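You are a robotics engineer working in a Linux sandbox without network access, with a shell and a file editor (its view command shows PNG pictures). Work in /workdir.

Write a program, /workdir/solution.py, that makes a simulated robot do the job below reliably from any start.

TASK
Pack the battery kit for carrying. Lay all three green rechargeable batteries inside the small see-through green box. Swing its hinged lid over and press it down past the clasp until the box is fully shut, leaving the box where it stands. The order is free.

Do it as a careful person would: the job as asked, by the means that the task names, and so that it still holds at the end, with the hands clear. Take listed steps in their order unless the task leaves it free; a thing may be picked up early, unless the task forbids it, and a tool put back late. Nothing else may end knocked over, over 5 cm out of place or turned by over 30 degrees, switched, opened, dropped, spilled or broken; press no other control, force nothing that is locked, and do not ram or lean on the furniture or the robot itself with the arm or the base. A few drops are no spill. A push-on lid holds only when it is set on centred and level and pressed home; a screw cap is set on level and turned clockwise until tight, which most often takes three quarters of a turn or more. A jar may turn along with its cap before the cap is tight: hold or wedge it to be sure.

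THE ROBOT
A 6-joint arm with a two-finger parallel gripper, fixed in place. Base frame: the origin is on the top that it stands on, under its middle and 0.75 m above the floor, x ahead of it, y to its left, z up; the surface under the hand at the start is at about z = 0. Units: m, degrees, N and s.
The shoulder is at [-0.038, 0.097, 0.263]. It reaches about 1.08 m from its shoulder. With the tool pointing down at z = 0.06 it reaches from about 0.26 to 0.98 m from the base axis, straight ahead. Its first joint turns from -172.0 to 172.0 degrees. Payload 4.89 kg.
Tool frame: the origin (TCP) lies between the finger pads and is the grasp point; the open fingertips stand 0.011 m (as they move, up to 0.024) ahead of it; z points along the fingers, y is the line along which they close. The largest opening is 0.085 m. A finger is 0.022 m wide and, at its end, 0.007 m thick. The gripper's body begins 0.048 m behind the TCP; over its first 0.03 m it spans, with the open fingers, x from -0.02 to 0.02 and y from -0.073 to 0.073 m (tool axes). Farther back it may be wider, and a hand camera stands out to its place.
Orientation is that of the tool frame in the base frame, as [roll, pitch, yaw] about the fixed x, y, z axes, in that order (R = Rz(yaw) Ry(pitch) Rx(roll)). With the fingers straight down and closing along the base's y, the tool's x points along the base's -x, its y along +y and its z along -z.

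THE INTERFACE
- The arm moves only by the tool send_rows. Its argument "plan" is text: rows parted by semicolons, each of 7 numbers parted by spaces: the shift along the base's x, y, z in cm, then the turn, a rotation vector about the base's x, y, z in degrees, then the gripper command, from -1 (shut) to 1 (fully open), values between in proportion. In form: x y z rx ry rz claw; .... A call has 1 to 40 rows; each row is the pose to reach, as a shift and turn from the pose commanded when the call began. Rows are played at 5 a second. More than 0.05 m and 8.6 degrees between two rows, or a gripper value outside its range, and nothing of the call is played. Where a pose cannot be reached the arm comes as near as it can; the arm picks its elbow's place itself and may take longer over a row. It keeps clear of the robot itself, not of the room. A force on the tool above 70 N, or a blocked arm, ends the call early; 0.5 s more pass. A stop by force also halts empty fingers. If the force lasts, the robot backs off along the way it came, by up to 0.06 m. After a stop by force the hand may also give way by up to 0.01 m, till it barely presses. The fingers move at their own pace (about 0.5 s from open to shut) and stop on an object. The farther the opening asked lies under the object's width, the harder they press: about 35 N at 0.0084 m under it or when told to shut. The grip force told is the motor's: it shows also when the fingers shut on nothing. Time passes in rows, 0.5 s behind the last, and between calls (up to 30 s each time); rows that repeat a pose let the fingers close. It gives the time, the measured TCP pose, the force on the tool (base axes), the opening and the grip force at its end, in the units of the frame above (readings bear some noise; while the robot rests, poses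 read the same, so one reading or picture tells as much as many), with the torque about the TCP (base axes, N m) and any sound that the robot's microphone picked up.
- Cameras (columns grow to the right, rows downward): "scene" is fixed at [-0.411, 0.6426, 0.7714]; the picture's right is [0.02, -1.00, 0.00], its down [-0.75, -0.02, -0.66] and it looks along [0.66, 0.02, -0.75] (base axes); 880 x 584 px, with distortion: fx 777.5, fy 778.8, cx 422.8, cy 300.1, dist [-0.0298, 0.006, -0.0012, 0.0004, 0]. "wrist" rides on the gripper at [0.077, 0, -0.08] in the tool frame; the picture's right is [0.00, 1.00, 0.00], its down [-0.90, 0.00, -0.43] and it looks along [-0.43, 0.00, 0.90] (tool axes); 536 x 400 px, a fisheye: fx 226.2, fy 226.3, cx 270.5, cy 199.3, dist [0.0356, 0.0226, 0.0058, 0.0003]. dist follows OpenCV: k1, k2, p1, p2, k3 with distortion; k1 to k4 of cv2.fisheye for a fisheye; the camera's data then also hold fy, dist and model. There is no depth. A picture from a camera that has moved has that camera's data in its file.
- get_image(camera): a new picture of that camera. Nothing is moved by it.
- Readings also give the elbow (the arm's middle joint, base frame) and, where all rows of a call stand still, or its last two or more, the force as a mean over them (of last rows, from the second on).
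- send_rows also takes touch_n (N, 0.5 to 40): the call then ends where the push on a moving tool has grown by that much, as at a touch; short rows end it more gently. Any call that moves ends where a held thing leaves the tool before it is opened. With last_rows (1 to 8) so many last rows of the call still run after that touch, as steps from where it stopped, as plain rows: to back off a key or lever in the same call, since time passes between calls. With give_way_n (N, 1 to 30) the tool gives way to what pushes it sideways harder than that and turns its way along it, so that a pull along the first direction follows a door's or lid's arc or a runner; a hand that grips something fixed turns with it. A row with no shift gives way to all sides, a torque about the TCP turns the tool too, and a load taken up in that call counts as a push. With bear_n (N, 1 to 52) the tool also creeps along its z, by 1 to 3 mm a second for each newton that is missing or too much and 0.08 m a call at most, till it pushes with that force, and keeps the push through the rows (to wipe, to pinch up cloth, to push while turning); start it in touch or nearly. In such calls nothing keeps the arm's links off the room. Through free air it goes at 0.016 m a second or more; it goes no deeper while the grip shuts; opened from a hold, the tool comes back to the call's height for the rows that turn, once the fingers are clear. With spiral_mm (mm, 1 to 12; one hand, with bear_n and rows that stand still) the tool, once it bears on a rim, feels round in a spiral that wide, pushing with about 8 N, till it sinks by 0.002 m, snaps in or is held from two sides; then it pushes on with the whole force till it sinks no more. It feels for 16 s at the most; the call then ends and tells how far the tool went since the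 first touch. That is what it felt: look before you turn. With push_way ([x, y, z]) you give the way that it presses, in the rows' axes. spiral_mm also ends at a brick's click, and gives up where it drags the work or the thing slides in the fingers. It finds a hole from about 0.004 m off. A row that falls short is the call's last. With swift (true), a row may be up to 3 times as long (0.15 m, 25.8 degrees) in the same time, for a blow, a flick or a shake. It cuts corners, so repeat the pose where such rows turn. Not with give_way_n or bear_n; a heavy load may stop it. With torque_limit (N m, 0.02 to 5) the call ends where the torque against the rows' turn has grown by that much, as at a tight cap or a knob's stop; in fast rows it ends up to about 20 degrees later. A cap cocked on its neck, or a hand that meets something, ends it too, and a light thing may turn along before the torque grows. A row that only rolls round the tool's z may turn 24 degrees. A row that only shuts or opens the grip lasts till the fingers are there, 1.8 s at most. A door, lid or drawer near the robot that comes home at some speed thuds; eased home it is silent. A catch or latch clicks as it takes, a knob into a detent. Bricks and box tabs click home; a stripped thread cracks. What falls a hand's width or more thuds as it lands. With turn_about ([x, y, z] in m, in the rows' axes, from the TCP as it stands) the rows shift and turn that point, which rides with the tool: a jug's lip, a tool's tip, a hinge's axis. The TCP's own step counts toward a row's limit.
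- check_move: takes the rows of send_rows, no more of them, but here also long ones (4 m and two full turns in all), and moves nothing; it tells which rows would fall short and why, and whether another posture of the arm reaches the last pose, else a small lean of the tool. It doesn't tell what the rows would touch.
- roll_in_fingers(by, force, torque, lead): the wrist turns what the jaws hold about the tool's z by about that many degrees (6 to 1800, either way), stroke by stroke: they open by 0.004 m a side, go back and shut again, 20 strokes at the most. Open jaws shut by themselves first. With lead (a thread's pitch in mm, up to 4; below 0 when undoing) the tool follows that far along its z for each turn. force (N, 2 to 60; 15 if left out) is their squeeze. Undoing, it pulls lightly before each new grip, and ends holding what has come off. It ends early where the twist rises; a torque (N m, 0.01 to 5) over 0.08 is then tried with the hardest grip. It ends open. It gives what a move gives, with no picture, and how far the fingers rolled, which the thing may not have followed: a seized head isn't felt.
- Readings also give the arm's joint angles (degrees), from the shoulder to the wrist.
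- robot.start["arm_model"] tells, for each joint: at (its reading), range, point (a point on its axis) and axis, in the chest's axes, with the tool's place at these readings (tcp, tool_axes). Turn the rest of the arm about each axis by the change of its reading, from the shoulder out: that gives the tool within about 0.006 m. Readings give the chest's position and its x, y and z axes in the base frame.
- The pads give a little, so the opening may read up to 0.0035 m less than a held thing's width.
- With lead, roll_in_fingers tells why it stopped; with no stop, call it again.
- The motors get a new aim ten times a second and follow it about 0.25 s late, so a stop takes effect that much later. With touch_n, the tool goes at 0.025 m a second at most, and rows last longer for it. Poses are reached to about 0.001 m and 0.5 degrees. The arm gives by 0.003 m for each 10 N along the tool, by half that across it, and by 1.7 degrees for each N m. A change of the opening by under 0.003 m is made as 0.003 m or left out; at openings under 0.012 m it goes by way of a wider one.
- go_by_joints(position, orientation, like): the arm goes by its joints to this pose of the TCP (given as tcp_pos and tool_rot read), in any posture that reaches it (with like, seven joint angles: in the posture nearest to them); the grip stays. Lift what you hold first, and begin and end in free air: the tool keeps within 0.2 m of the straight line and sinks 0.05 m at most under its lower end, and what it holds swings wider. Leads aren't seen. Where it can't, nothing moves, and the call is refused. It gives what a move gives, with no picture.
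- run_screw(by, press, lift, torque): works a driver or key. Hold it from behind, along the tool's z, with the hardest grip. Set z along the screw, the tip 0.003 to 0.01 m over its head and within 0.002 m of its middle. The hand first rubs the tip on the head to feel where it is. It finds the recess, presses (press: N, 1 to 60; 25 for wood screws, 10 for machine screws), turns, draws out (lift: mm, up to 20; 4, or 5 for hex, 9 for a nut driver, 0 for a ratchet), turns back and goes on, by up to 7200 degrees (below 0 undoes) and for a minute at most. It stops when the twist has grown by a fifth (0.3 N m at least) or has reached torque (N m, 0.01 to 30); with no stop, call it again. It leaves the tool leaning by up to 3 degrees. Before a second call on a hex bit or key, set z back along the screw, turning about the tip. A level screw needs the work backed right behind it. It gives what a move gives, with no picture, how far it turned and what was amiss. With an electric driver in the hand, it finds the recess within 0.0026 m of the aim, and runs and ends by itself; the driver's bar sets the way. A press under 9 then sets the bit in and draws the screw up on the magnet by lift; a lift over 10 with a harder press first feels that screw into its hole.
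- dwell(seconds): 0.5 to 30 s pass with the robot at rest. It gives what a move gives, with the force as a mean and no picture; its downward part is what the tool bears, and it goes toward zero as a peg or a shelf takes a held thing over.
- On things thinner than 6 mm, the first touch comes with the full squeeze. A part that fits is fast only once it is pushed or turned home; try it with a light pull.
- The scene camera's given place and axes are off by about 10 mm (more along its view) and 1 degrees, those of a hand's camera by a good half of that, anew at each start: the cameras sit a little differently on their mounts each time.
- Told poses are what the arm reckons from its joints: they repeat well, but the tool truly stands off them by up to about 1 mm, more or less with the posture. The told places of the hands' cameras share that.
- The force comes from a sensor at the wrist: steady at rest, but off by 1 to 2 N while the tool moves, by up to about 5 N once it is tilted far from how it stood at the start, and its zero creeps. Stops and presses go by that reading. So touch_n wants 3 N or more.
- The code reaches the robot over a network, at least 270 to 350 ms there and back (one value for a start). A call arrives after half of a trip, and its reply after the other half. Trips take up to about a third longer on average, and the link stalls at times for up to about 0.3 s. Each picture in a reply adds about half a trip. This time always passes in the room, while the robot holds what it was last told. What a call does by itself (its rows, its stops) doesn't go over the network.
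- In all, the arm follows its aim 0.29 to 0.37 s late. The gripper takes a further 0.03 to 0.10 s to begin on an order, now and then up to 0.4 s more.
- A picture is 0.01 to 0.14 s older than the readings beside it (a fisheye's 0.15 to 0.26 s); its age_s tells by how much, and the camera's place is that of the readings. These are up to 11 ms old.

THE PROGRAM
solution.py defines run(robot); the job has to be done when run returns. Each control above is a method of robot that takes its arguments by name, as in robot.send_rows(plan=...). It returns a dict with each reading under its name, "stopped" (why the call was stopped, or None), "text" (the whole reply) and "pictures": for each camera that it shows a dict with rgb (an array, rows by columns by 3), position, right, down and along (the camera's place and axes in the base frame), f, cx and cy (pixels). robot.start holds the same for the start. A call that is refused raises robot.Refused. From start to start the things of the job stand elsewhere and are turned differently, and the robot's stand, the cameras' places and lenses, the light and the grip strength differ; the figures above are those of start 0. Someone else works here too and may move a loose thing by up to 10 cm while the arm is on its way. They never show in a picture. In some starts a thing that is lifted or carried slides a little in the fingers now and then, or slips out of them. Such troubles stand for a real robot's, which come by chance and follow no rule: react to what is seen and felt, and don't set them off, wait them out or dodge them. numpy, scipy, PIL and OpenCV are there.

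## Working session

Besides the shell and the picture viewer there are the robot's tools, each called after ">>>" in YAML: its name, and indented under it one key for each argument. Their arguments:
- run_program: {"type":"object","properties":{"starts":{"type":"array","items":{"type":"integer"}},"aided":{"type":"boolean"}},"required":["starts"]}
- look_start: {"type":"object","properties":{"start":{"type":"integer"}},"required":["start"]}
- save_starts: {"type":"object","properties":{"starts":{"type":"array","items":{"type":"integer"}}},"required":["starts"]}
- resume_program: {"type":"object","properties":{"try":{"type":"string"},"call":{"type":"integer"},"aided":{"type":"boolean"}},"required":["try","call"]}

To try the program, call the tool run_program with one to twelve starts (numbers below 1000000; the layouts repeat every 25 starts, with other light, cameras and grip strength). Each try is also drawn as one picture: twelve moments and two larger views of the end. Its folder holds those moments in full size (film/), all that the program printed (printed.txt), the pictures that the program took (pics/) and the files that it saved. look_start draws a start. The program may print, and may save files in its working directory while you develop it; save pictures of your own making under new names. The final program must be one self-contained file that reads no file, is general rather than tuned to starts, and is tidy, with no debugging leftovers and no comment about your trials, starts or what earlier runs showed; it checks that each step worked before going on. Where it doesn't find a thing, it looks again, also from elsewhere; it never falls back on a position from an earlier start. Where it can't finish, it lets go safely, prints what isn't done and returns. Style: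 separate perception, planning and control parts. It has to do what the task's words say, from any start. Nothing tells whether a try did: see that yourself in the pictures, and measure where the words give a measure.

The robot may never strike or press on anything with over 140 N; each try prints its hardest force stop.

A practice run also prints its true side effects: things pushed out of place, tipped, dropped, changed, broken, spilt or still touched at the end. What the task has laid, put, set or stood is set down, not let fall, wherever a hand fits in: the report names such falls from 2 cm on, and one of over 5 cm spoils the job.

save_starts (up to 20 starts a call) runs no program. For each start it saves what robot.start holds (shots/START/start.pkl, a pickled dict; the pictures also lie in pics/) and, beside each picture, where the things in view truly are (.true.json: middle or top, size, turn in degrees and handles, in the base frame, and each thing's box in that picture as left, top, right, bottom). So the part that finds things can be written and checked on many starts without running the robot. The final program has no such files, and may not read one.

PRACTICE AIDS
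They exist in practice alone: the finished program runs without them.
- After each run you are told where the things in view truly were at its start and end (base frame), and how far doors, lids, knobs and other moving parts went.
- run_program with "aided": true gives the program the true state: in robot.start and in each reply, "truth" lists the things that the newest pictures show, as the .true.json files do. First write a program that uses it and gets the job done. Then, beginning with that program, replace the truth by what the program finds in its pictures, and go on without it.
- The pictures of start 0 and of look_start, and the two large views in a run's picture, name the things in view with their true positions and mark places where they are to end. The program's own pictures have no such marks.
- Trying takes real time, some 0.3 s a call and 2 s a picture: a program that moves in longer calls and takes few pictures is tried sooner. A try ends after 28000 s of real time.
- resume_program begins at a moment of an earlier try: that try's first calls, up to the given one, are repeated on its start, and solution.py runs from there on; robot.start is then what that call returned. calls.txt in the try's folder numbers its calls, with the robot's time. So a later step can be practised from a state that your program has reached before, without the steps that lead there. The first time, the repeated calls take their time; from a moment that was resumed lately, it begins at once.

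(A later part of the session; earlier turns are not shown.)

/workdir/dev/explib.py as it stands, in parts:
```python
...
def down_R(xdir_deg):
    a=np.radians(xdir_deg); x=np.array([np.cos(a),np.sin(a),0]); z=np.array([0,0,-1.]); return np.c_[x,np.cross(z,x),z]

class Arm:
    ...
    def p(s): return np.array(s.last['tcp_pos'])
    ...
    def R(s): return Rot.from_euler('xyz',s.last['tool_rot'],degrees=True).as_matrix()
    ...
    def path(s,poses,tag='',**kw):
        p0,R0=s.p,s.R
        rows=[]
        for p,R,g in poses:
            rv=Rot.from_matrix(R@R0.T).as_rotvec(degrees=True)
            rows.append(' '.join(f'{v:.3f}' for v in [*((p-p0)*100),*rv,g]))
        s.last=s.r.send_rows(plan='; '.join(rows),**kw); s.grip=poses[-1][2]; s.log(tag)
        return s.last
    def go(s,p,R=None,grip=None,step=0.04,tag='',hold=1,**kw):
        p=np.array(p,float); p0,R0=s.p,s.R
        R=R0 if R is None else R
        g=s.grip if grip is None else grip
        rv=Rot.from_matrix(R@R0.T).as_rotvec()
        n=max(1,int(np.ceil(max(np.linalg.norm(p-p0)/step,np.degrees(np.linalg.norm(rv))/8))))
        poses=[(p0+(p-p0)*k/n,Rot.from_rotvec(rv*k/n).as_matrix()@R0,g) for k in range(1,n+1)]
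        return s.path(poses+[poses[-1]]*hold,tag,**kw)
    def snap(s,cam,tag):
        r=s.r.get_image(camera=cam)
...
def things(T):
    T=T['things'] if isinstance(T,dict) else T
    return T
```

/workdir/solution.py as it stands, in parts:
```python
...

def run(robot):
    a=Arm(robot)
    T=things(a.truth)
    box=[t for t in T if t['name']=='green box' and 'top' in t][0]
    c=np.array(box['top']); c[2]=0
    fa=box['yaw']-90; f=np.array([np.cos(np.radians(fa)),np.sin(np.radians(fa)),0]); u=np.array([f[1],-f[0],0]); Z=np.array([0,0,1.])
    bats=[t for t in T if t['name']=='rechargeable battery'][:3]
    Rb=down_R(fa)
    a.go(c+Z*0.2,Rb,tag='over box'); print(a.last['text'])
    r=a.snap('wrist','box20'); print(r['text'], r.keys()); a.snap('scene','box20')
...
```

```bash
cd /workdir; python3 - <<'E'
s=open('dev/explib.py').read()
s=s.replace("""        rv=Rot.from_matrix(R@R0.T).as_rotvec()
        n=max(1,int(np.ceil(max(np.linalg.norm(p-p0)/step,np.degrees(np.linalg.norm(rv))/8))))
        poses=[(p0+(p-p0)*k/n,Rot.from_rotvec(rv*k/n).as_matrix()@R0,g) for k in range(1,n+1)]
        return s.path(poses+[poses[-1]]*hold,tag,**kw)
""","""        def j1(p):
            d=p[:2]-[0.06,0]; return np.degrees(np.arctan2(d[1],d[0])-np.arcsin(0.138/np.linalg.norm(d)))
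        def yaw(R): return np.degrees(np.arctan2(-R[0,1],R[1,1]))
        j7=lambda p,R:(j1(p)-yaw(R)+180)%360-180
        dpsi=(j1(p)-j7(p,R))-(j1(p0)-j7(p0,R0))
        Rz=lambda a:Rot.from_euler('z',a,degrees=True).as_matrix()
        rv=Rot.from_matrix(Rz(-dpsi)@R@R0.T).as_rotvec()
        n=max(1,int(np.ceil(max(np.linalg.norm(p-p0)/step,np.hypot(dpsi,np.degrees(np.linalg.norm(rv)))/8))))
        poses=[(p0+(p-p0)*k/n,Rz(dpsi*k/n)@Rot.from_rotvec(rv*k/n).as_matrix()@R0,g) for k in range(1,n+1)]
        poses+=[poses[-1]]*hold
        while poses:
            r=s.path(poses[:36],tag,**kw); poses=poses[36:]
            if r['stopped']: break
        return r
""")
open('dev/explib.py','w').write(s)
t=open('solution.py').read()
open('solution.py','w').write(s+t[t.index('\ndef run('):])
E
cat runs/003_start0/printed.txt | head -40; ls runs/003_start0; cat runs/003_start0/calls.txt | head -5
```

```text
over box t 3.8 [0.1755, 0.6128, 0.235] [-179.5, -0.2, 71.3] F [0.1, -0.1, -0.4] w 0.0853 0.0 stop None pics [] j [66.7, 22.0, 0.0, 95.4, 117.6, 89.5, 175.4]
t: 3.8
tcp_pos: [0.1755, 0.6128, 0.235]
tool_rot: [-179.5, -0.2, 71.3]
contact_force: [0.1, -0.1, -0.4]
wrist_torque: [0.01, 0.0, 0.02]
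gripper_width: 0.0853
finger_force: 0.0
joint angles: [66.7, 22.0, 0.0, 95.4, 117.6, 89.5, 175.4]
elbow: [0.117, 0.1489, 0.6571]
out of reach, approached as far as the arm can: row 15 (row 15: joint 6 at its end (1 is at the shoulder); short by 0.019 m and 9.0 degrees)
joints allow a turn about the tool's z of: [0.0, -350.0]
chest position: [-0.0002, -0.0, 0.263]
chest axes: [[1.0, 0.0, 0.0], [0.0, 1.0, 0.0], [0.0, 0.0, 1.0]]
taken dict_keys(['stopped', 'text', 'taken', 'truth', 'pictures'])
over box t 6.2 [0.1753, 0.6126, 0.2341] [-179.5, -0.3, 71.4] F [-0.2, -0.3, 0.1] w 0.0853 0.1 stop None pics [] j [66.7, 22.1, 0.0, 95.4, 117.7, 89.5, 175.3]
over box t 8.0 [0.1767, 0.6136, 0.2331] [-179.1, -0.1, 71.4] F [-0.2, -0.1, -0.2] w 0.0853 0.0 stop None pics [] j [66.5, 22.3, 0.0, 95.2, 117.5, 89.1, 175.1]
 t 10.3 [0.1766, 0.6137, 0.2331] [-179.0, -0.1, 71.4] F [-0.3, 0.0, 0.1] w 0.0853 0.1 stop None pics [] j [66.5, 22.3, 0.0, 95.2, 117.5, 89.0, 175.1]
over bat t 12.2 [0.1783, 0.6137, 0.2321] [-179.1, -0.1, 70.8] F [-0.4, 0.3, 0.0] w 0.0389 0.1 stop None pics [] j [66.3, 22.4, 0.0, 95.2, 117.7, 89.0, 175.5]
over bat t 13.9 [0.1794, 0.6137, 0.2321] [-179.0, -0.1, 70.8] F [0.3, -0.2, -0.1] w 0.0389 0.1 stop None pics [] j [66.2, 22.4, 0.0, 95.2, 117.6, 89.0, 175.5]
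down t 15.7 [0.1815, 0.6138, 0.2303] [-178.6, 0.1, 70.8] F [-0.9, 0.3, 0.2] w 0.0389 0.2 stop None pics [] j [65.9, 22.6, 0.0, 95.1, 117.6, 88.6, 175.1]
close t 17.6 [0.1815, 0.6137, 0.2302] [-178.6, 0.1, 70.3] F [-0.5, 0.3, -0.2] w 0.0 28.1 stop None pics [] j [65.9, 22.6, 0.0, 95.1, 117.6, 88.6, 175.6]
lift t 19.4 [0.1825, 0.6128, 0.2302] [-178.6, 0.1, 70.3] F [-0.6, 0.4, 0.1] w 0.0 28.2 stop None pics [] j [65.7, 22.5, 0.0, 95.3, 117.7, 88.6, 175.5]
carry t 21.1 [0.1834, 0.6138, 0.2301] [-178.0, -0.2, 70.3] F [-0.4, -0.2, -0.1] w 0.0 28.2 stop None pics [] j [65.5, 22.6, 0.0, 95.3, 117.9, 88.0, 175.2]
carry t 22.4 [0.1842, 0.6146, 0.2279] [-178.1, -0.1, 70.3] F [-0.5, 0.4, 0.3] w 0.0 28.3 stop None pics [] j [65.5, 22.9, 0.0, 95.2, 118.1, 88.1, 175.2]
Traceback (most recent call last):
  File "solution.py", line 68, in run
    a.go(c+u*slot+Z*0.024,Rb,tag='set',step=0.005,touch_n=4); print(a.last['text'])
    ~~~~^^^^^^^^^^^^^^^^^^^^^^^^^^^^^^^^^^^^^^^^^^^^^^^^^^^^
  File "solution.py", line 32, in go
    return s.path(poses+[poses[-1]]*hold,tag,**kw)
           ~~~~~~^^^^^^^^^^^^^^^^^^^^^^^^^^^^^^^^^
  File "solution.py", line 23, in path
    s.last=s.r.send_rows(plan='; '.join(rows),**kw); s.grip=poses[-1][2]; s.log(tag)
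           ~~~~~~~~~~~~~^^^^^^^^^^^^^^^^^^^^^^^^^^^
00_box20_wrist.pkl
01_box20_scene.pkl
02_box12_wrist.pkl
03_box07_wrist.pkl
04_box07_scene.pkl
05_bat14_wrist.pkl
06_bat06_wrist.pkl
07_held0_wrist.pkl
08_held_wrist.pkl
09_abovebox_wrist.pkl
calls.txt
film
film.png
pics
printed.txt
solution.py
1 3.8 s send_rows
2 4.2 s get_image
3 4.8 s get_image
4 6.2 s send_rows
5 6.6 s get_image
```

>>> run_program:
  starts: [0]
  aided: true

```text
start 0: the program ran to its end; ended at 147 s after 102 calls; force stops 0; side effects: none; picture: runs/004_start0/film.png
truly, at the start (base frame, m): rechargeable battery middle [0.28, 0.678, 0.007], turned -91.0 degrees; green box top [0.114, 0.75, 0.002], turned 90.0 degrees; rechargeable battery middle [0.226, 0.591, 0.007], turned 77.0 degrees; rechargeable battery middle [-0.019, 0.899, 0.007], turned 23.0 degrees; green box lid middle [0.056, 0.75, 0.055], turned to 115.0 degrees (shut 0.0, open 115.0); artificial plant middle [0.283, 0.284, 0.031], turned -129.0 degrees; plush puppy middle [0.44, 0.281, 0.018]; tub lid middle [0.559, 0.405, 0.105], turned -90.0 degrees; plush flower middle [0.292, 0.151, 0.018]; striped plush pig middle [0.384, 0.149, 0.026]; storage tub middle [0.559, 0.405, 0.052], turned -90.0 degrees; light button middle [0.454, 0.168, 0.014], slid to -0.0 (shut 0.0, open 0.003); drive stick middle [0.412, 0.096, 0.037], turned to -0.0 degrees (shut 0.0, open 25.0); remote control middle [0.441, 0.129, 0.012], turned -136.0 degrees
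truly, at the end (base frame, m): rechargeable battery middle [0.114, 0.785, 0.009], turned -1.0 degrees; green box top [0.113, 0.753, 0.002], turned 90.0 degrees; rechargeable battery middle [0.113, 0.748, 0.009], turned 179.0 degrees; rechargeable battery middle [0.114, 0.721, 0.009], turned 180.0 degrees; green box lid middle [0.116, 0.753, 0.028], turned to -0.0 degrees (shut 0.0, open 115.0); green box middle [0.114, 0.753, 0.011], turned 90.0 degrees; test button middle [0.264, 1.02, 0.021], slid to -0.0 (shut 0.0, open 0.003); battery tester middle [0.304, 1.02, 0.016], turned -90.0 degrees; tester spring middle [0.29, 1.045, 0.025], slid to -0.0 (shut 0.0, open 0.003)
truly, parts that move: green box lid turns from 0 (shut) to 115 (open) degrees: 115 at the start, -0 to 115 on the way, -0 at the end; light button slides from 0 (shut) to 3 (open) mm: -0 at the start, -0 to -0 on the way, -0 at the end; drive stick turns from 0 (shut) to 25 (open) degrees: -0 at the start, -0 to -0 on the way, -0 at the end; test button slides from 0 (shut) to 3 (open) mm: -0 at the start, -0 to -0 on the way, -0 at the end; tester spring slides from 0 (shut) to 3 (open) mm: -0 at the start, -0 to -0 on the way, -0 at the end; tester needle turns from 0 (shut) to 85 (open) degrees: 0 at the start, 0 to 0 on the way, 0 at the end
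 the force on the tool changed by as much as was asked; the commanded pose now lies on the row's line, as far along as the tool got
[(-0.0, [0.118, 0.753, 0.028])]
press t 133.0 [0.1392, 0.7494, 0.0549] [-179.8, -0.4, -0.2] F [0.3, 0.1, 0.5] w 0.0 28.5 stop None pics [] j [73.8, 50.5, 0.0, 76.6, 127.4, 90.4, -106.0]
["joints allow a turn about the tool's z of: [280.0, -60.0]", 'chest position: [-0.0002, -0.0, 0.263]', 'chest axes: [[1.0, 0.0, 0.0], [0.0, 1.0, 0.0], [0.0, 0.0, 1.0]]']
[(-0.0, [0.118, 0.753, 0.028])]
press t 135.1 [0.1392, 0.7496, 0.0531] [-179.8, -0.4, -0.2] F [0.4, 0.0, 1.3] w 0.0 25.0 stop None pics [] j [73.8, 50.7, 0.0, 76.6, 127.6, 90.3, -106.0]
["joints allow a turn about the tool's z of: [280.0, -60.0]", 'chest position: [-0.0002, -0.0, 0.263]', 'chest axes: [[1.0, 0.0, 0.0], [0.0, 1.0, 0.0], [0.0, 0.0, 1.0]]']
[(-0.0, [0.118, 0.753, 0.028])]
press t 137.4 [0.1392, 0.7496, 0.053] [-179.8, -0.4, -0.2] F [0.3, -0.4, 3.4] w 0.0 25.2 stop None pics [] j [73.8, 50.7, 0.0, 76.6, 127.6, 90.3, -106.0]
["joints allow a turn about the tool's z of: [280.0, -60.0]", 'chest position: [-0.0002, -0.0, 0.263]', 'chest axes: [[1.0, 0.0, 0.0], [0.0, 1.0, 0.0001], [0.0, -0.0001, 1.0]]']
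[(-0.0, [0.118, 0.753, 0.028])]
press t 139.5 [0.1393, 0.7498, 0.0528] [-179.8, -0.4, -0.1] F [0.2, -1.0, 6.9] w 0.0 24.5 stop None pics [] j [73.8, 50.7, 0.0, 76.6, 127.6, 90.3, -106.1]
["joints allow a turn about the tool's z of: [280.0, -60.0]", 'chest position: [-0.0002, -0.0, 0.263]', 'chest axes: [[1.0, 0.0, 0.0], [0.0, 1.0, 0.0002], [0.0, -0.0002, 1.0]]']
[(-0.0, [0.118, 0.753, 0.028])]
press t 141.7 [0.1397, 0.7501, 0.0528] [-179.8, -0.4, -0.1] F [-0.3, -1.3, 9.1] w 0.0 24.7 stop None pics [] j [73.8, 50.8, 0.0, 76.5, 127.6, 90.3, -106.1]
["joints allow a turn about the tool's z of: [280.0, -60.0]", 'chest position: [-0.0002, -0.0, 0.263]', 'chest axes: [[1.0, 0.0, 0.0], [0.0, 1.0, 0.0002], [0.0, -0.0002, 1.0]]']
[(-0.0, [0.118, 0.754, 0.028])]
press t 143.9 [0.1398, 0.7504, 0.0526] [-179.6, -0.3, -0.1] F [-0.1, -0.3, 12.5] w 0.0 24.9 stop None pics [] j [73.8, 50.8, 0.0, 76.6, 127.9, 90.2, -106.1]
["joints allow a turn about the tool's z of: [280.0, -60.0]", 'chest position: [-0.0002, -0.0001, 0.263]', 'chest axes: [[1.0, 0.0, 0.0001], [0.0, 1.0, 0.0003], [-0.0001, -0.0003, 1.0]]']
[(-0.0, [0.118, 0.754, 0.028])]
up t 146.1 [0.1135, 0.7491, 0.1143] [179.9, 0.1, -0.1] F [0.2, 0.3, -0.1] w 0.0 28.2 stop None pics [] j [75.6, 45.7, 0.0, 75.5, 121.1, 89.9, -104.3]
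```

```bash
cd /workdir; grep -v -E "^(chest|joints allow|elbow|joint angles|\[\"joints|t:|tcp_pos|tool_rot)" runs/004_start0/printed.txt | sed -e 's/ pics \[\] j.*//' -e "s/'size': [^]]*\],//g" -e "s/'box': [^]]*\]//g"| cut -c1-420 | head -120
```

```text
over box t 5.7 [0.1137, 0.7504, 0.1997] [180.0, -0.1, 0.0] F [0.2, -0.2, 0.1] w 0.0853 0.0 stop None
contact_force: [0.2, -0.2, 0.1]
wrist_torque: [0.04, 0.02, 0.0]
gripper_width: 0.0853
finger_force: 0.0
taken dict_keys(['stopped', 'text', 'taken', 'truth', 'pictures'])
over box t 8.4 [0.1138, 0.7498, 0.1199] [-180.0, 0.0, -0.1] F [0.2, -0.1, 0.1] w 0.0853 0.1 stop None
over box t 10.6 [0.1142, 0.7501, 0.0706] [-180.0, 0.0, -0.1] F [-0.1, 0.4, 0.4] w 0.0853 0.0 stop None
 t 13.3 [0.1141, 0.75, 0.1397] [-180.0, -0.1, -0.1] F [-0.6, 0.2, -0.4] w 0.0853 0.1 stop None
over bat t 16.9 [0.2797, 0.6776, 0.1401] [179.9, 0.0, -90.5] F [-0.6, -0.2, 0.3] w 0.0389 0.0 stop None
over bat t 19.3 [0.2799, 0.6783, 0.0598] [179.9, 0.0, -90.9] F [-0.1, -0.2, 0.0] w 0.0389 0.0 stop None
down t 22.4 [0.2799, 0.6781, 0.0261] [-179.8, 0.3, -91.3] F [-0.2, 0.3, 0.3] w 0.0389 0.1 stop None
close t 24.0 [0.28, 0.6783, 0.0263] [-179.7, -0.1, -90.8] F [-0.1, 0.4, 0.8] w 0.014 35.2 stop None
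lift t 26.4 [0.28, 0.6773, 0.1396] [179.7, -0.3, -91.3] F [-0.1, 0.2, -0.5] w 0.014 35.1 stop None
carry t 30.5 [0.1141, 0.7773, 0.14] [-179.9, 0.5, -0.1] F [0.4, -0.1, 0.0] w 0.014 34.9 stop None
carry t 32.3 [0.1143, 0.7767, 0.0602] [-179.8, -0.1, 0.4] F [0.2, 0.2, 0.1] w 0.014 35.2 stop None
set t 35.6 [0.1138, 0.777, 0.0279] [179.7, 0.0, -0.1] F [0.1, 0.3, 1.1] w 0.014 35.4 stop stopped in row 9: the force on the tool changed by as much as was asked; the commanded pose now lies on the row's line, as far along as the tool got
contact_force: [0.1, 0.3, 1.1]
wrist_torque: [-0.01, 0.0, -0.01]
gripper_width: 0.014
finger_force: 35.4
stopped in row 9: the force on the tool changed by as much as was asked; the commanded pose now lies on the row's line, as far along as the tool got
open t 37.2 [0.1135, 0.777, 0.0286] [179.7, -0.1, -0.1] F [-0.3, 0.3, 0.0] w 0.0187 0.0 stop None
up t 40.4 [0.1143, 0.7773, 0.0797] [-179.8, 0.0, -0.1] F [-0.1, 0.3, -0.4] w 0.0187 0.1 stop None
[{'name': 'rechargeable battery', 'centre': [0.115, 0.773, 0.009],  'yaw': 0.0, 'tilt': 58, 'foot_top_z': [0.0, 0.019]}, {'name': 'green box', 'top': [0.114, 0.754, 0.002],  'yaw': 90.0}, {'name': 'rechargeable battery', 'centre': [0.226, 0.591, 0.007],  'yaw': 77.0, 'tilt': 0, 'foot_top_z': [0.0, 0.014]}, {'name': 'rechargeable battery', 'centre': [-0.019, 0.899, 0.007],  'yaw': 23.0, 'tilt': 0, 'foot_top_z': [0.0, 
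up t 42.6 [0.1142, 0.7763, 0.1404] [-179.8, 0.0, -0.1] F [0.1, 0.1, -0.1] w 0.0187 0.1 stop None
over bat t 46.4 [0.2255, 0.5914, 0.1398] [-180.0, -0.1, -102.7] F [-0.1, 0.0, -0.2] w 0.0389 0.0 stop None
over bat t 48.5 [0.2256, 0.5911, 0.06] [179.8, 0.3, -103.1] F [-0.2, 0.1, 0.4] w 0.0389 0.1 stop None
down t 51.6 [0.2263, 0.5909, 0.0258] [-180.0, -0.2, -103.1] F [-0.2, -0.2, 0.4] w 0.0389 0.1 stop None
close t 53.3 [0.2263, 0.5909, 0.0258] [-180.0, -0.2, -103.1] F [0.0, 0.3, 0.0] w 0.014 34.9 stop None
lift t 55.7 [0.2258, 0.5905, 0.1402] [179.8, 0.2, -102.6] F [-0.4, 0.2, -0.3] w 0.014 35.0 stop None
carry t 60.0 [0.1142, 0.7501, 0.1398] [-179.8, 0.0, -0.2] F [0.4, 0.1, -0.4] w 0.014 35.3 stop None
carry t 61.7 [0.1145, 0.7506, 0.06] [-179.7, 0.0, 0.3] F [0.0, 0.3, 0.3] w 0.014 34.9 stop None
set t 65.0 [0.1132, 0.7501, 0.0272] [179.7, 0.0, -0.2] F [0.3, -0.1, 0.9] w 0.014 35.0 stop stopped in row 9: the force on the tool changed by as much as was asked; the commanded pose now lies on the row's line, as far along as the tool got
contact_force: [0.3, -0.1, 0.9]
wrist_torque: [0.04, 0.06, 0.0]
gripper_width: 0.014
finger_force: 35.0
stopped in row 9: the force on the tool changed by as much as was asked; the commanded pose now lies on the row's line, as far along as the tool got
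open t 66.6 [0.1132, 0.75, 0.0271] [179.7, 0.0, -0.2] F [0.0, 0.0, 0.5] w 0.0194 0.0 stop None
up t 69.7 [0.1142, 0.7502, 0.0807] [-179.8, 0.0, 0.3] F [-0.4, 0.0, 0.1] w 0.0194 0.1 stop None
[{'name': 'rechargeable battery', 'centre': [0.115, 0.788, 0.009],  'yaw': -1.0, 'tilt': 25, 'foot_top_z': [0.0, 0.018]}, {'name': 'green box', 'top': [0.114, 0.757, 0.002],  'yaw': 90.0}, {'name': 'rechargeable battery', 'centre': [0.114, 0.75, 0.009],  'yaw': 180.0, 'tilt': 0, 'foot_top_z': [0.002, 0.016]}, {'name': 'rechargeable battery', 'centre': [-0.019, 0.899, 0.007],  'yaw': 23.0, 'tilt': 0, 'foot_top_z': [0.
up t 71.8 [0.1143, 0.7497, 0.1397] [-179.8, 0.0, -0.2] F [0.1, 0.0, 0.0] w 0.0194 0.1 stop None
over bat t 77.0 [-0.0198, 0.8989, 0.1407] [-179.9, 0.1, -156.9] F [0.3, -0.1, 0.6] w 0.0389 0.2 stop None
over bat t 79.4 [-0.0186, 0.8994, 0.0593] [-179.9, 0.0, -156.9] F [0.2, -0.2, 0.6] w 0.0389 0.1 stop None
down t 82.5 [-0.0184, 0.8991, 0.0263] [179.5, -0.3, -156.9] F [0.0, 0.2, 0.2] w 0.0389 0.0 stop None
close t 84.1 [-0.0185, 0.8992, 0.0266] [-179.8, 0.0, -157.4] F [0.5, 0.3, 0.7] w 0.014 34.7 stop None
lift t 86.5 [-0.0196, 0.8982, 0.1396] [-179.9, 0.0, -156.9] F [0.1, 0.5, -0.4] w 0.014 34.8 stop None
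carry t 92.2 [0.1137, 0.7234, 0.1397] [179.8, 0.2, -0.1] F [0.0, 0.1, -0.1] w 0.014 35.1 stop None
carry t 93.8 [0.1146, 0.7226, 0.0603] [-179.8, -0.2, 0.4] F [-0.1, 0.0, 0.0] w 0.014 34.5 stop None
set t 96.7 [0.1145, 0.723, 0.0398] [-179.9, -0.2, -0.1] F [-0.3, 0.6, 1.2] w 0.014 34.5 stop stopped in row 7: the force on the tool changed by as much as was asked; the commanded pose now lies on the row's line, as far along as the tool got
contact_force: [-0.3, 0.6, 1.2]
wrist_torque: [0.0, -0.06, 0.01]
gripper_width: 0.014
finger_force: 34.5
stopped in row 7: the force on the tool changed by as much as was asked; the commanded pose now lies on the row's line, as far along as the tool got
open t 98.3 [0.1146, 0.7228, 0.0397] [180.0, 0.3, -0.1] F [-0.3, -0.2, 0.3] w 0.0187 0.0 stop None
up t 101.2 [0.1138, 0.7232, 0.0801] [180.0, 0.3, -0.1] F [0.1, -0.1, 0.2] w 0.0187 0.0 stop None
[{'name': 'rechargeable battery', 'centre': [0.115, 0.785, 0.009],  'yaw': -1.0, 'tilt': 13, 'foot_top_z': [0.001, 0.018]}, {'name': 'green box', 'top': [0.114, 0.753, 0.002],  'yaw': 90.0}, {'name': 'rechargeable battery', 'centre': [0.114, 0.748, 0.009],  'yaw': 179.0, 'tilt': 14, 'foot_top_z': [0.001, 0.018]}, {'name': 'rechargeable battery', 'centre': [0.115, 0.721, 0.009],  'yaw': -180.0, 'tilt': 15, 'foot_top_z
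up t 103.3 [0.114, 0.7231, 0.1408] [179.8, -0.3, 0.4] F [0.1, 0.1, -0.2] w 0.0187 0.1 stop None
behind t 105.1 [0.0183, 0.7495, 0.139] [-179.8, 0.1, -0.2] F [0.1, 0.1, 0.7] w 0.0 28.1 stop None
behind t 106.5 [0.0194, 0.7501, 0.1006] [179.8, 0.1, -0.2] F [-0.4, 0.2, 0.5] w 0.0 27.9 stop None
push t 110.3 [0.0444, 0.7505, 0.0996] [179.8, -0.3, 0.4] F [-0.6, 0.1, -0.4] w 0.0 28.3 stop None
[(101.8, [0.065, 0.753, 0.059])]
push t 112.9 [0.0585, 0.7499, 0.1006] [-179.7, 0.2, -0.1] F [0.2, 0.1, 0.3] w 0.0 28.1 stop None
[(90.5, [0.072, 0.753, 0.061])]
push t 115.4 [0.0744, 0.7502, 0.0993] [179.8, 0.2, -0.1] F [-0.2, 0.1, 0.3] w 0.0 27.6 stop None
[(73.8, [0.084, 0.753, 0.061])]
push t 118.0 [0.0892, 0.7499, 0.1002] [179.9, -0.3, -0.2] F [-0.5, 0.1, 0.2] w 0.0 28.5 stop None
[(60.3, [0.093, 0.753, 0.059])]
push t 120.6 [0.1037, 0.7503, 0.1] [-179.8, 0.1, 0.2] F [-0.1, 0.4, 0.1] w 0.0 27.7 stop None
[(49.3, [0.1, 0.753, 0.055])]
push t 123.2 [0.1186, 0.75, 0.1001] [-179.8, 0.1, 0.2] F [-0.1, 0.4, 0.0] w 0.0 27.6 stop None
[(42.6, [0.103, 0.753, 0.053])]
push t 126.7 [0.1393, 0.7501, 0.0997] [179.7, 0.1, -0.3] F [0.1, 0.1, 0.1] w 0.0 28.0 stop None
touch t 130.8 [0.1393, 0.7493, 0.0559] [-179.8, -0.4, -0.2] F [-0.1, 0.2, 0.2] w 0.0 28.4 stop stopped in row 13: the force on the tool changed by as much as was asked; the commanded pose now lies on the row's line, as far along as the tool got
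contact_force: [-0.1, 0.2, 0.2]
wrist_torque: [-0.03, -0.01, -0.01]
gripper_width: 0.0
finger_force: 28.4
heard: thud
stopped in row 13: the force on the tool changed by as much as was asked; the commanded pose now lies on the row's line, as far along as the tool got
[(-0.0, [0.118, 0.753, 0.028])]
press t 133.0 [0.1392, 0.7494, 0.0549] [-179.8, -0.4, -0.2] F [0.3, 0.1, 0.5] w 0.0 28.5 stop None
[(-0.0, [0.118, 0.753, 0.028])]
press t 135.1 [0.1392, 0.7496, 0.0531] [-179.8, -0.4, -0.2] F [0.4, 0.0, 1.3] w 0.0 25.0 stop None
[(-0.0, [0.118, 0.753, 0.028])]
press t 137.4 [0.1392, 0.7496, 0.053] [-179.8, -0.4, -0.2] F [0.3, -0.4, 3.4] w 0.0 25.2 stop None
[(-0.0, [0.118, 0.753, 0.028])]
press t 139.5 [0.1393, 0.7498, 0.0528] [-179.8, -0.4, -0.1] F [0.2, -1.0, 6.9] w 0.0 24.5 stop None
[(-0.0, [0.118, 0.753, 0.028])]
press t 141.7 [0.1397, 0.7501, 0.0528] [-179.8, -0.4, -0.1] F [-0.3, -1.3, 9.1] w 0.0 24.7 stop None
[(-0.0, [0.118, 0.754, 0.028])]
press t 143.9 [0.1398, 0.7504, 0.0526] [-179.6, -0.3, -0.1] F [-0.1, -0.3, 12.5] w 0.0 24.9 stop None
[(-0.0, [0.118, 0.754, 0.028])]
up t 146.1 [0.1135, 0.7491, 0.1143] [179.9, 0.1, -0.1] F [0.2, 0.3, -0.1] w 0.0 28.2 stop None
```

View /workdir/runs/004_start0/film.png

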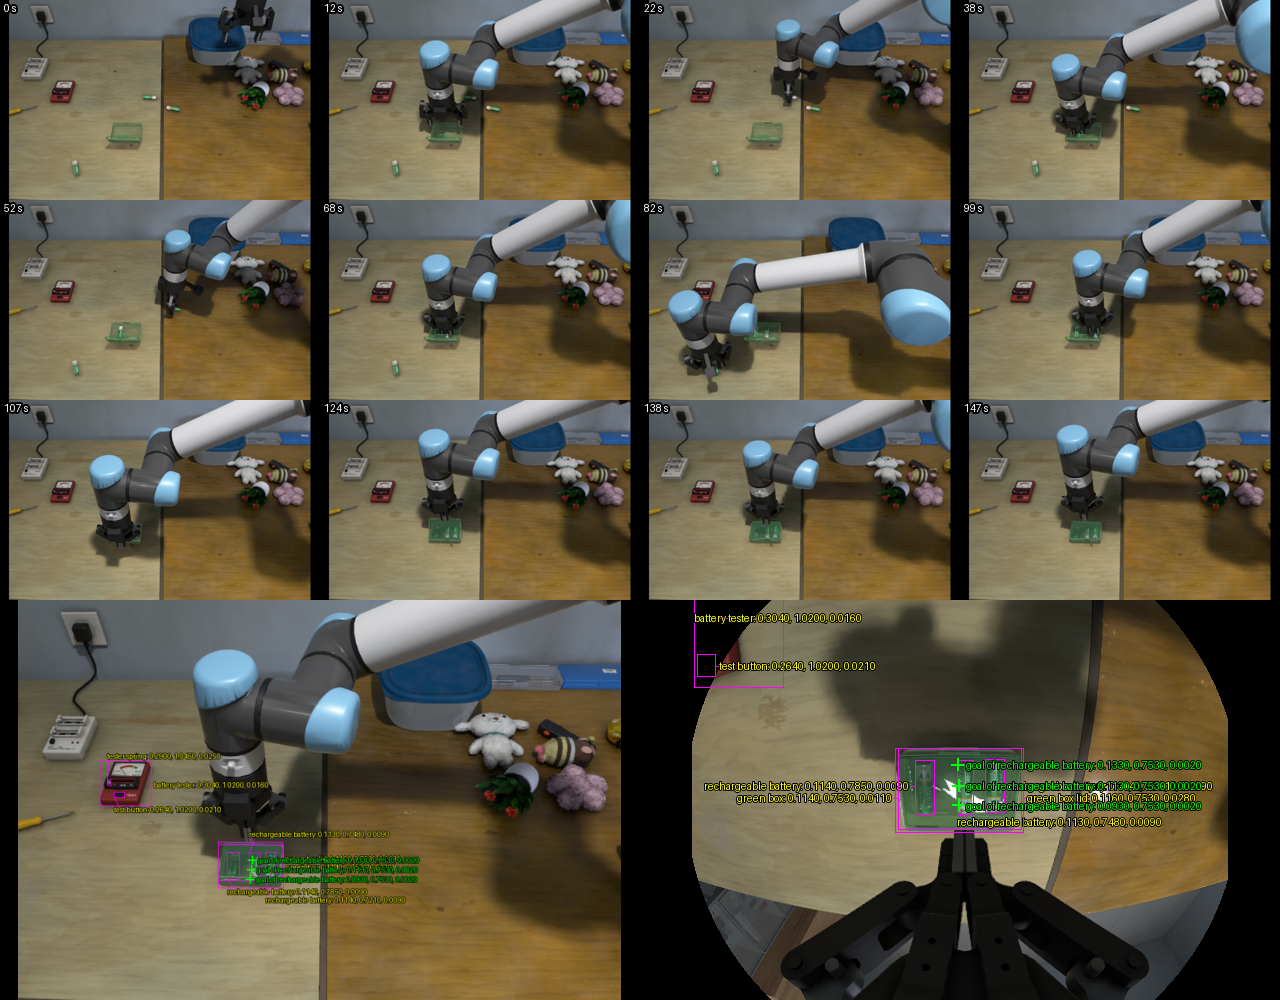

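```bash
cd /workdir; cat > dev/sheet.py <<'E'
import sys,pickle,glob,numpy as np,cv2,os
out=sys.argv[1]; cols=int(sys.argv[2]); ims=[]
for f in sys.argv[3:]:
    r=pickle.load(open(f,'rb')); p=list(r['pictures'].values())[0]
    im=p['rgb'][:,:,::-1].copy(); cv2.putText(im,os.path.basename(f)[:-4],(5,15),0,0.5,(0,255,255),1); ims.append(im)
while len(ims)%cols: ims.append(np.zeros_like(ims[0]))
cv2.imwrite(out,np.vstack([np.hstack(ims[i:i+cols]) for i in range(0,len(ims),cols)]))
E
ls runs/004_start0/*.pkl | xargs -n1 basename | tr '\n' ' '; R=runs/004_start0; python3 dev/sheet.py out/a.png 3 $R/00* $R/02* $R/03* $R/05* $R/06* $R/08* $R/09* $R/12* $R/25_*
```

```text
00_box20_wrist.pkl 01_box20_scene.pkl 02_box12_wrist.pkl 03_box07_wrist.pkl 04_box07_scene.pkl 05_bat14_wrist.pkl 06_bat06_wrist.pkl 07_held0_wrist.pkl 08_held_wrist.pkl 09_abovebox_wrist.pkl 10_released_wrist.pkl 11_released_scene.pkl 12_after_wrist.pkl 13_bat14_wrist.pkl 14_bat06_wrist.pkl 15_held0_wrist.pkl 16_held_wrist.pkl 17_abovebox_wrist.pkl 18_released_wrist.pkl 19_released_scene.pkl 20_after_wrist.pkl 21_bat14_wrist.pkl 22_bat06_wrist.pkl 23_held0_wrist.pkl 24_held_wrist.pkl 25_abovebox_wrist.pkl 26_released_wrist.pkl 27_released_scene.pkl 28_after_wrist.pkl 29_behind_wrist.pkl 30_behind_scene.pkl 31_push_wrist.pkl 32_push_wrist.pkl 33_push_wrist.pkl 34_push_wrist.pkl 35_push_wrist.pkl 36_push_wrist.pkl 37_pushed_scene.pkl 38_push_wrist.pkl 39_touch_wrist.pkl 40_press_wrist.pkl 41_press_wrist.pkl 42_press_wrist.pkl 43_press_wrist.pkl 44_press_wrist.pkl 45_press_wrist.pkl 46_end_wrist.pkl 47_end_scene.pkl 
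```

View /workdir/out/a.png

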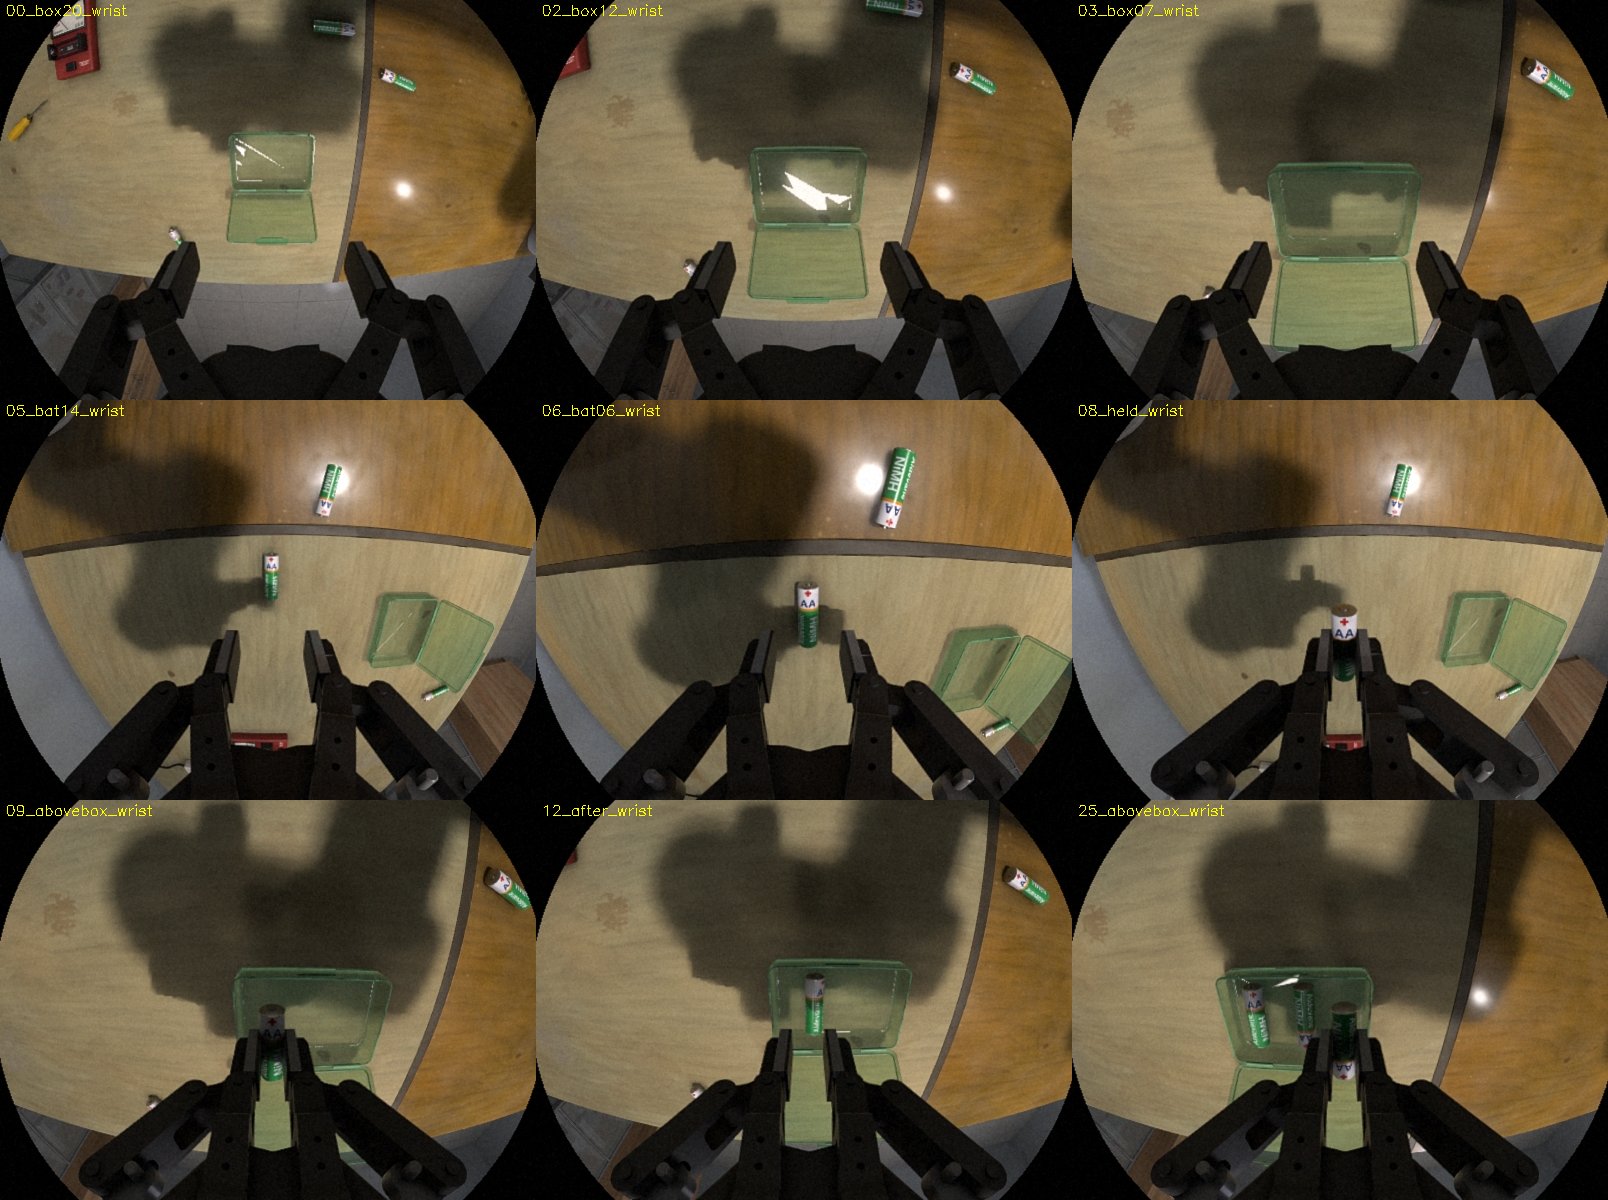

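```bash
cd /workdir; cat > dev/camvar.py <<'E'
import pickle,numpy as np,cv2
from scipy.spatial.transform import Rotation as Rot
ims=[]
for s in range(12):
    d=pickle.load(open(f'shots/{s}/start.pkl','rb')); w=d['pictures']['wrist']
    R=Rot.from_euler('xyz',d['tool_rot'],degrees=True).as_matrix()
    print(s,np.round(R.T@(w['position']-d['tcp_pos']),4),np.round(R.T@w['along'],3),np.round(R.T@w['right'],3),w['f'],w['cx'],w['cy'],w['dist'],w['rgb'].shape,d['pictures']['scene']['rgb'].shape,d['pictures']['scene']['f'],d['gripper_width'])
    im=w['rgb'][:,:,::-1].astype(float)/255
    ims.append((im**0.6*255).astype(np.uint8))
cv2.imwrite('out/a.png',np.vstack([np.hstack(ims[i:i+3]) for i in range(0,12,3)]))
E
python3 dev/camvar.py
```

```text
0 [ 0.0771  0.0008 -0.0793] [-0.431 -0.     0.902] [-0.  1. -0.] 226.2 270.5 199.3 [0.0356 0.0226 0.0058 0.0003] (400, 536, 3) (584, 880, 3) 777.5 0.0853
1 [ 0.0763  0.0006 -0.0794] [-0.43  -0.001  0.903] [0.002 1.    0.002] 226.2 270.5 199.3 [0.0356 0.0226 0.0058 0.0003] (400, 536, 3) (584, 880, 3) 777.5 0.0853
2 [ 0.0762 -0.0002 -0.0792] [-0.43   0.001  0.903] [ 0.  1. -0.] 226.2 270.5 199.3 [0.0356 0.0226 0.0058 0.0003] (400, 536, 3) (584, 880, 3) 775.8 0.0853
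3 [ 0.0771  0.0006 -0.0794] [-0.428  0.     0.904] [-0.001  1.    -0.001] 226.2 270.5 199.3 [0.0356 0.0226 0.0058 0.0003] (400, 536, 3) (584, 880, 3) 719.9 0.0852
4 [ 0.0767  0.0007 -0.0791] [-0.43   0.001  0.903] [-0.     1.    -0.001] 226.2 270.5 199.3 [0.0356 0.0226 0.0058 0.0003] (400, 536, 3) (584, 880, 3) 777.5 0.0851
5 [ 0.0771  0.0005 -0.0796] [-0.432 -0.     0.902] [0. 1. 0.] 226.2 270.5 199.3 [0.0356 0.0226 0.0058 0.0003] (400, 536, 3) (584, 880, 3) 777.5 0.0851
6 [ 0.0773 -0.0005 -0.0793] [-0.431  0.001  0.902] [ 0.001  1.    -0.001] 226.2 270.5 199.3 [0.0356 0.0226 0.0058 0.0003] (400, 536, 3) (584, 880, 3) 765.3 0.085
7 [ 0.0764 -0.0003 -0.0794] [-0.43  -0.001  0.903] [-0.001  1.     0.001] 226.2 270.5 199.3 [0.0356 0.0226 0.0058 0.0003] (400, 536, 3) (584, 880, 3) 777.5 0.0852
8 [ 0.0766 -0.0005 -0.0793] [-0.43   0.002  0.903] [ 0.     1.    -0.002] 226.2 270.5 199.3 [0.0356 0.0226 0.0058 0.0003] (400, 536, 3) (584, 880, 3) 777.5 0.0852
9 [ 0.0774  0.0007 -0.079 ] [-0.43  -0.     0.903] [-0.  1.  0.] 226.2 270.5 199.3 [0.0356 0.0226 0.0058 0.0003] (400, 536, 3) (584, 880, 3) 612.4 0.0853
10 [ 0.0766  0.0004 -0.0794] [-0.43   0.     0.903] [-0.  1. -0.] 226.2 270.5 199.3 [0.0356 0.0226 0.0058 0.0003] (400, 536, 3) (584, 880, 3) 676.8 0.0851
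11 [ 0.0772 -0.0007 -0.0793] [-0.432  0.001  0.902] [ 0.001  1.    -0.   ] 226.2 270.5 199.3 [0.0356 0.0226 0.0058 0.0003] (400, 536, 3) (584, 880, 3) 710.4 0.0851
```

View /workdir/out/a.png

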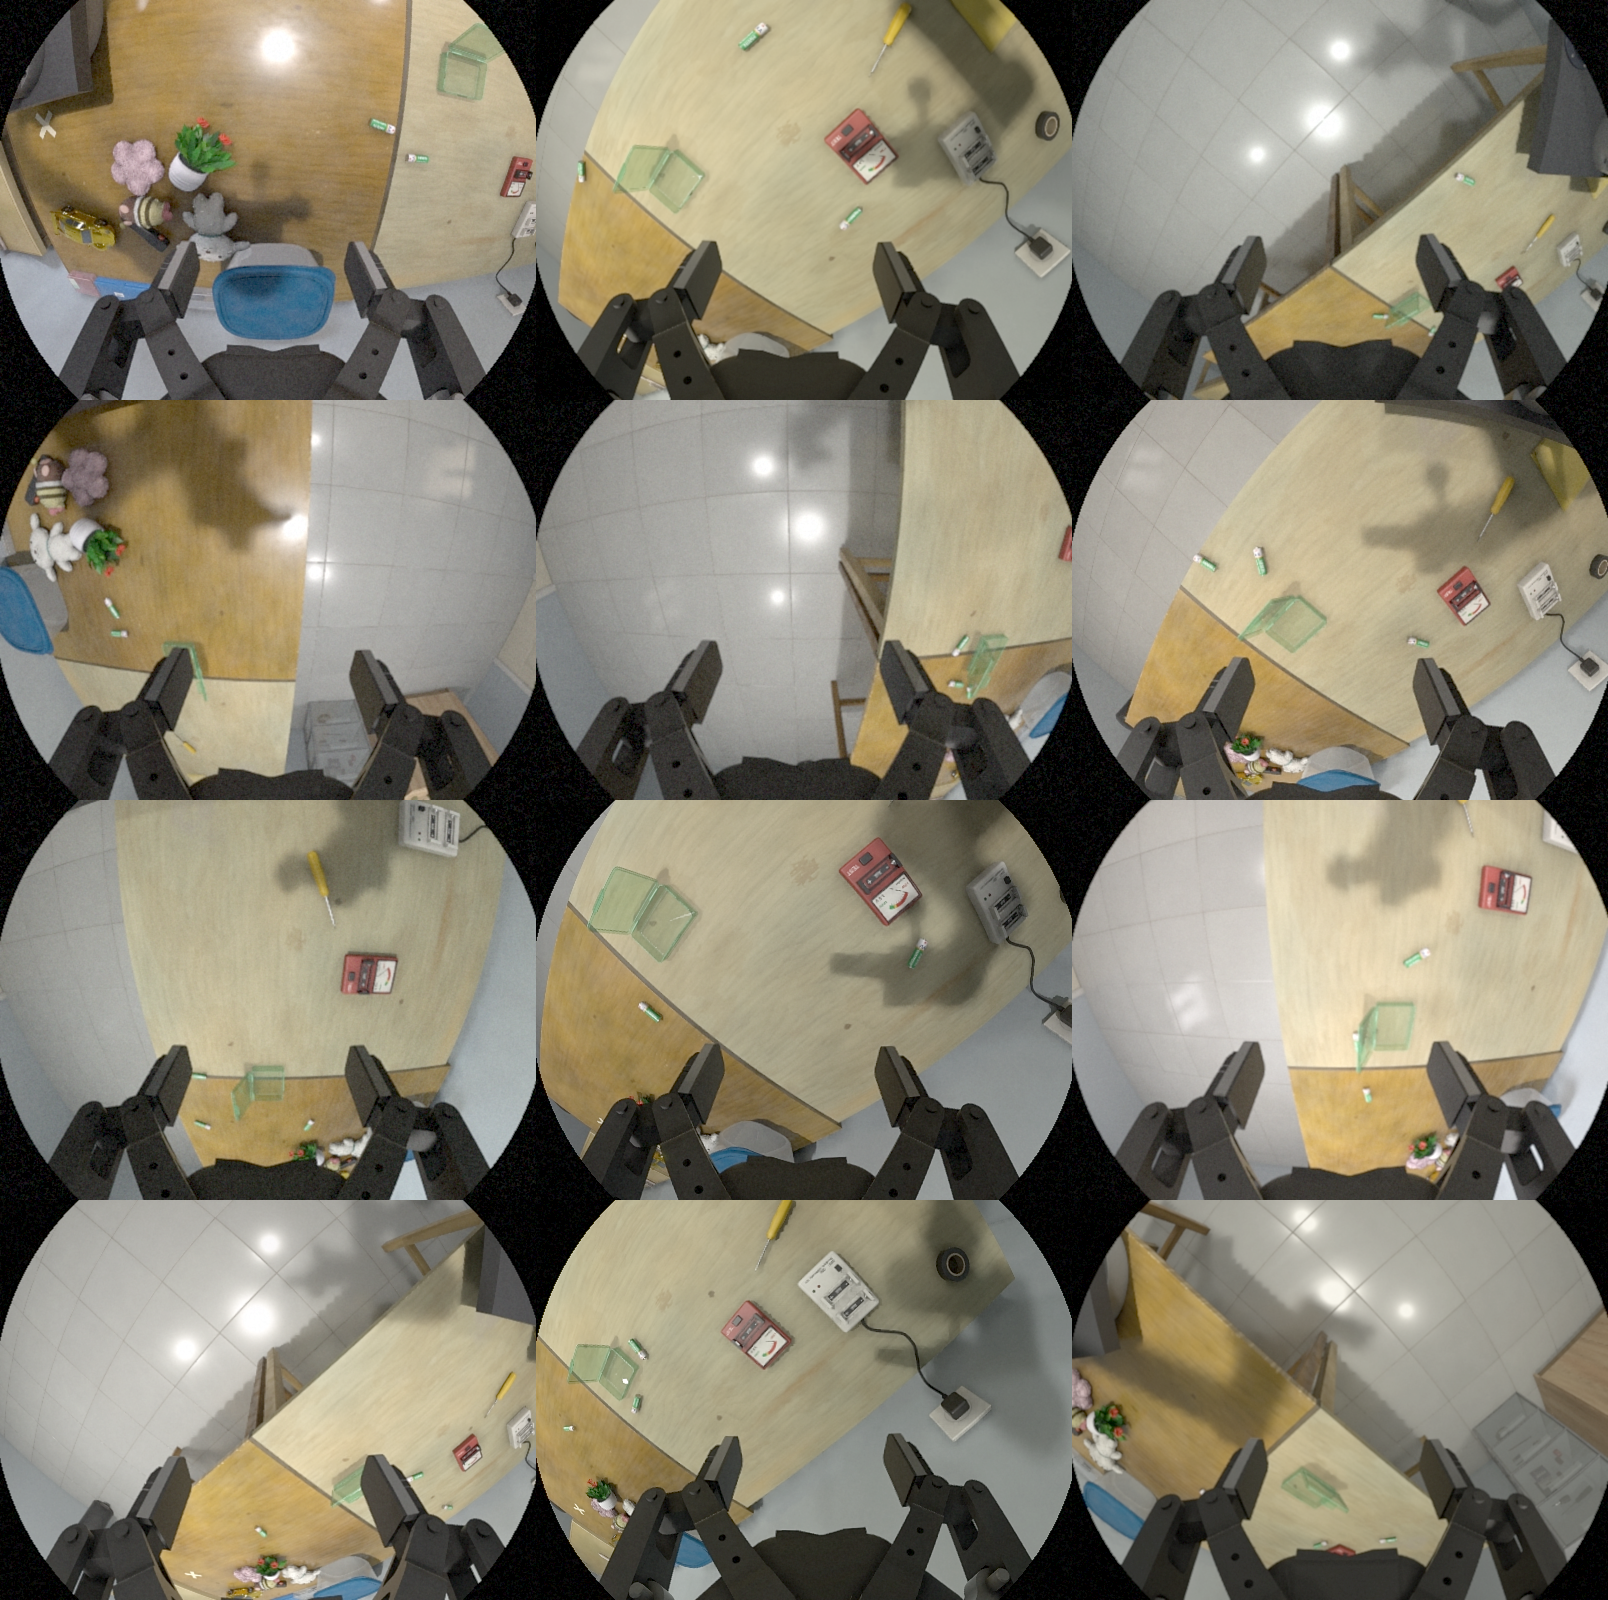

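```bash
cd /workdir; cp solution.py dev/exp1.py; cat dev/explib.py > solution.py; cat >> solution.py <<'E'

def run(robot):
    a=Arm(robot)
    T=things(a.truth)
    box=[t for t in T if t['name']=='green box' and 'top' in t][0]
    c=np.array(box['top']); c[2]=0
    fa=box['yaw']-90; f=np.array([np.cos(np.radians(fa)),np.sin(np.radians(fa)),0]); u=np.array([f[1],-f[0],0]); Z=np.array([0,0,1.])
    def snap(cam,tag):
        r=robot.get_image(camera=cam); r['last']={k:v for k,v in a.last.items() if k!='pictures'}
        pickle.dump(r,open(f'{a.n:02d}_{tag}_{cam}.pkl','wb')); a.n+=1
    a.go(c+Z*0.2,down_R(fa))
    for yaw,h,off in [(0,0.2,0),(45,0.15,0),(90,0.12,0),(135,0.13,0),(180,0.13,0),(225,0.2,0.05),(-90,0.12,0),(-45,0.13,0),(0,0.12,0),(0,0.08,0)]:
        R=down_R(fa+yaw)
        a.go(c+Z*0.16,R); a.go(c+Z*h+off*R[:,0],R); snap('wrist',f'y{yaw}')
    for yaw,d in [(0,0.03),(90,0.04),(-90,0.04),(180,0.085)]:
        R=down_R(fa+yaw); x=R[:,0]
        R=Rot.from_rotvec(R[:,1]*np.radians(-25)).as_matrix()@R
        p=c+x*d+Z*0.03+ x*0.04
        a.go(a.p*[1,1,0]+Z*0.16); a.go(p+Z*0.13,R); a.go(p,R,step=0.02); snap('wrist',f'side{yaw}')
    a.go(a.p*[1,1,0]+Z*0.2); a.go(c+Z*0.25,down_R(180))
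    S=robot.start['pictures']['scene']
    p=S['position']+S['along']*0.36+S['down']*0.075
    z=S['down']; 
    for x,name in ((S['right'],'side'),(S['along'],'front')):
        R=np.c_[x,np.cross(z,x),z]
        a.go(p,R)
        for g in (1,-0.2,-0.66,-1):
            a.go(p,R,grip=g,hold=3); snap('scene',f'{name}{g}'); snap('wrist',f'{name}{g}')
E
```

```text
(no output)
```

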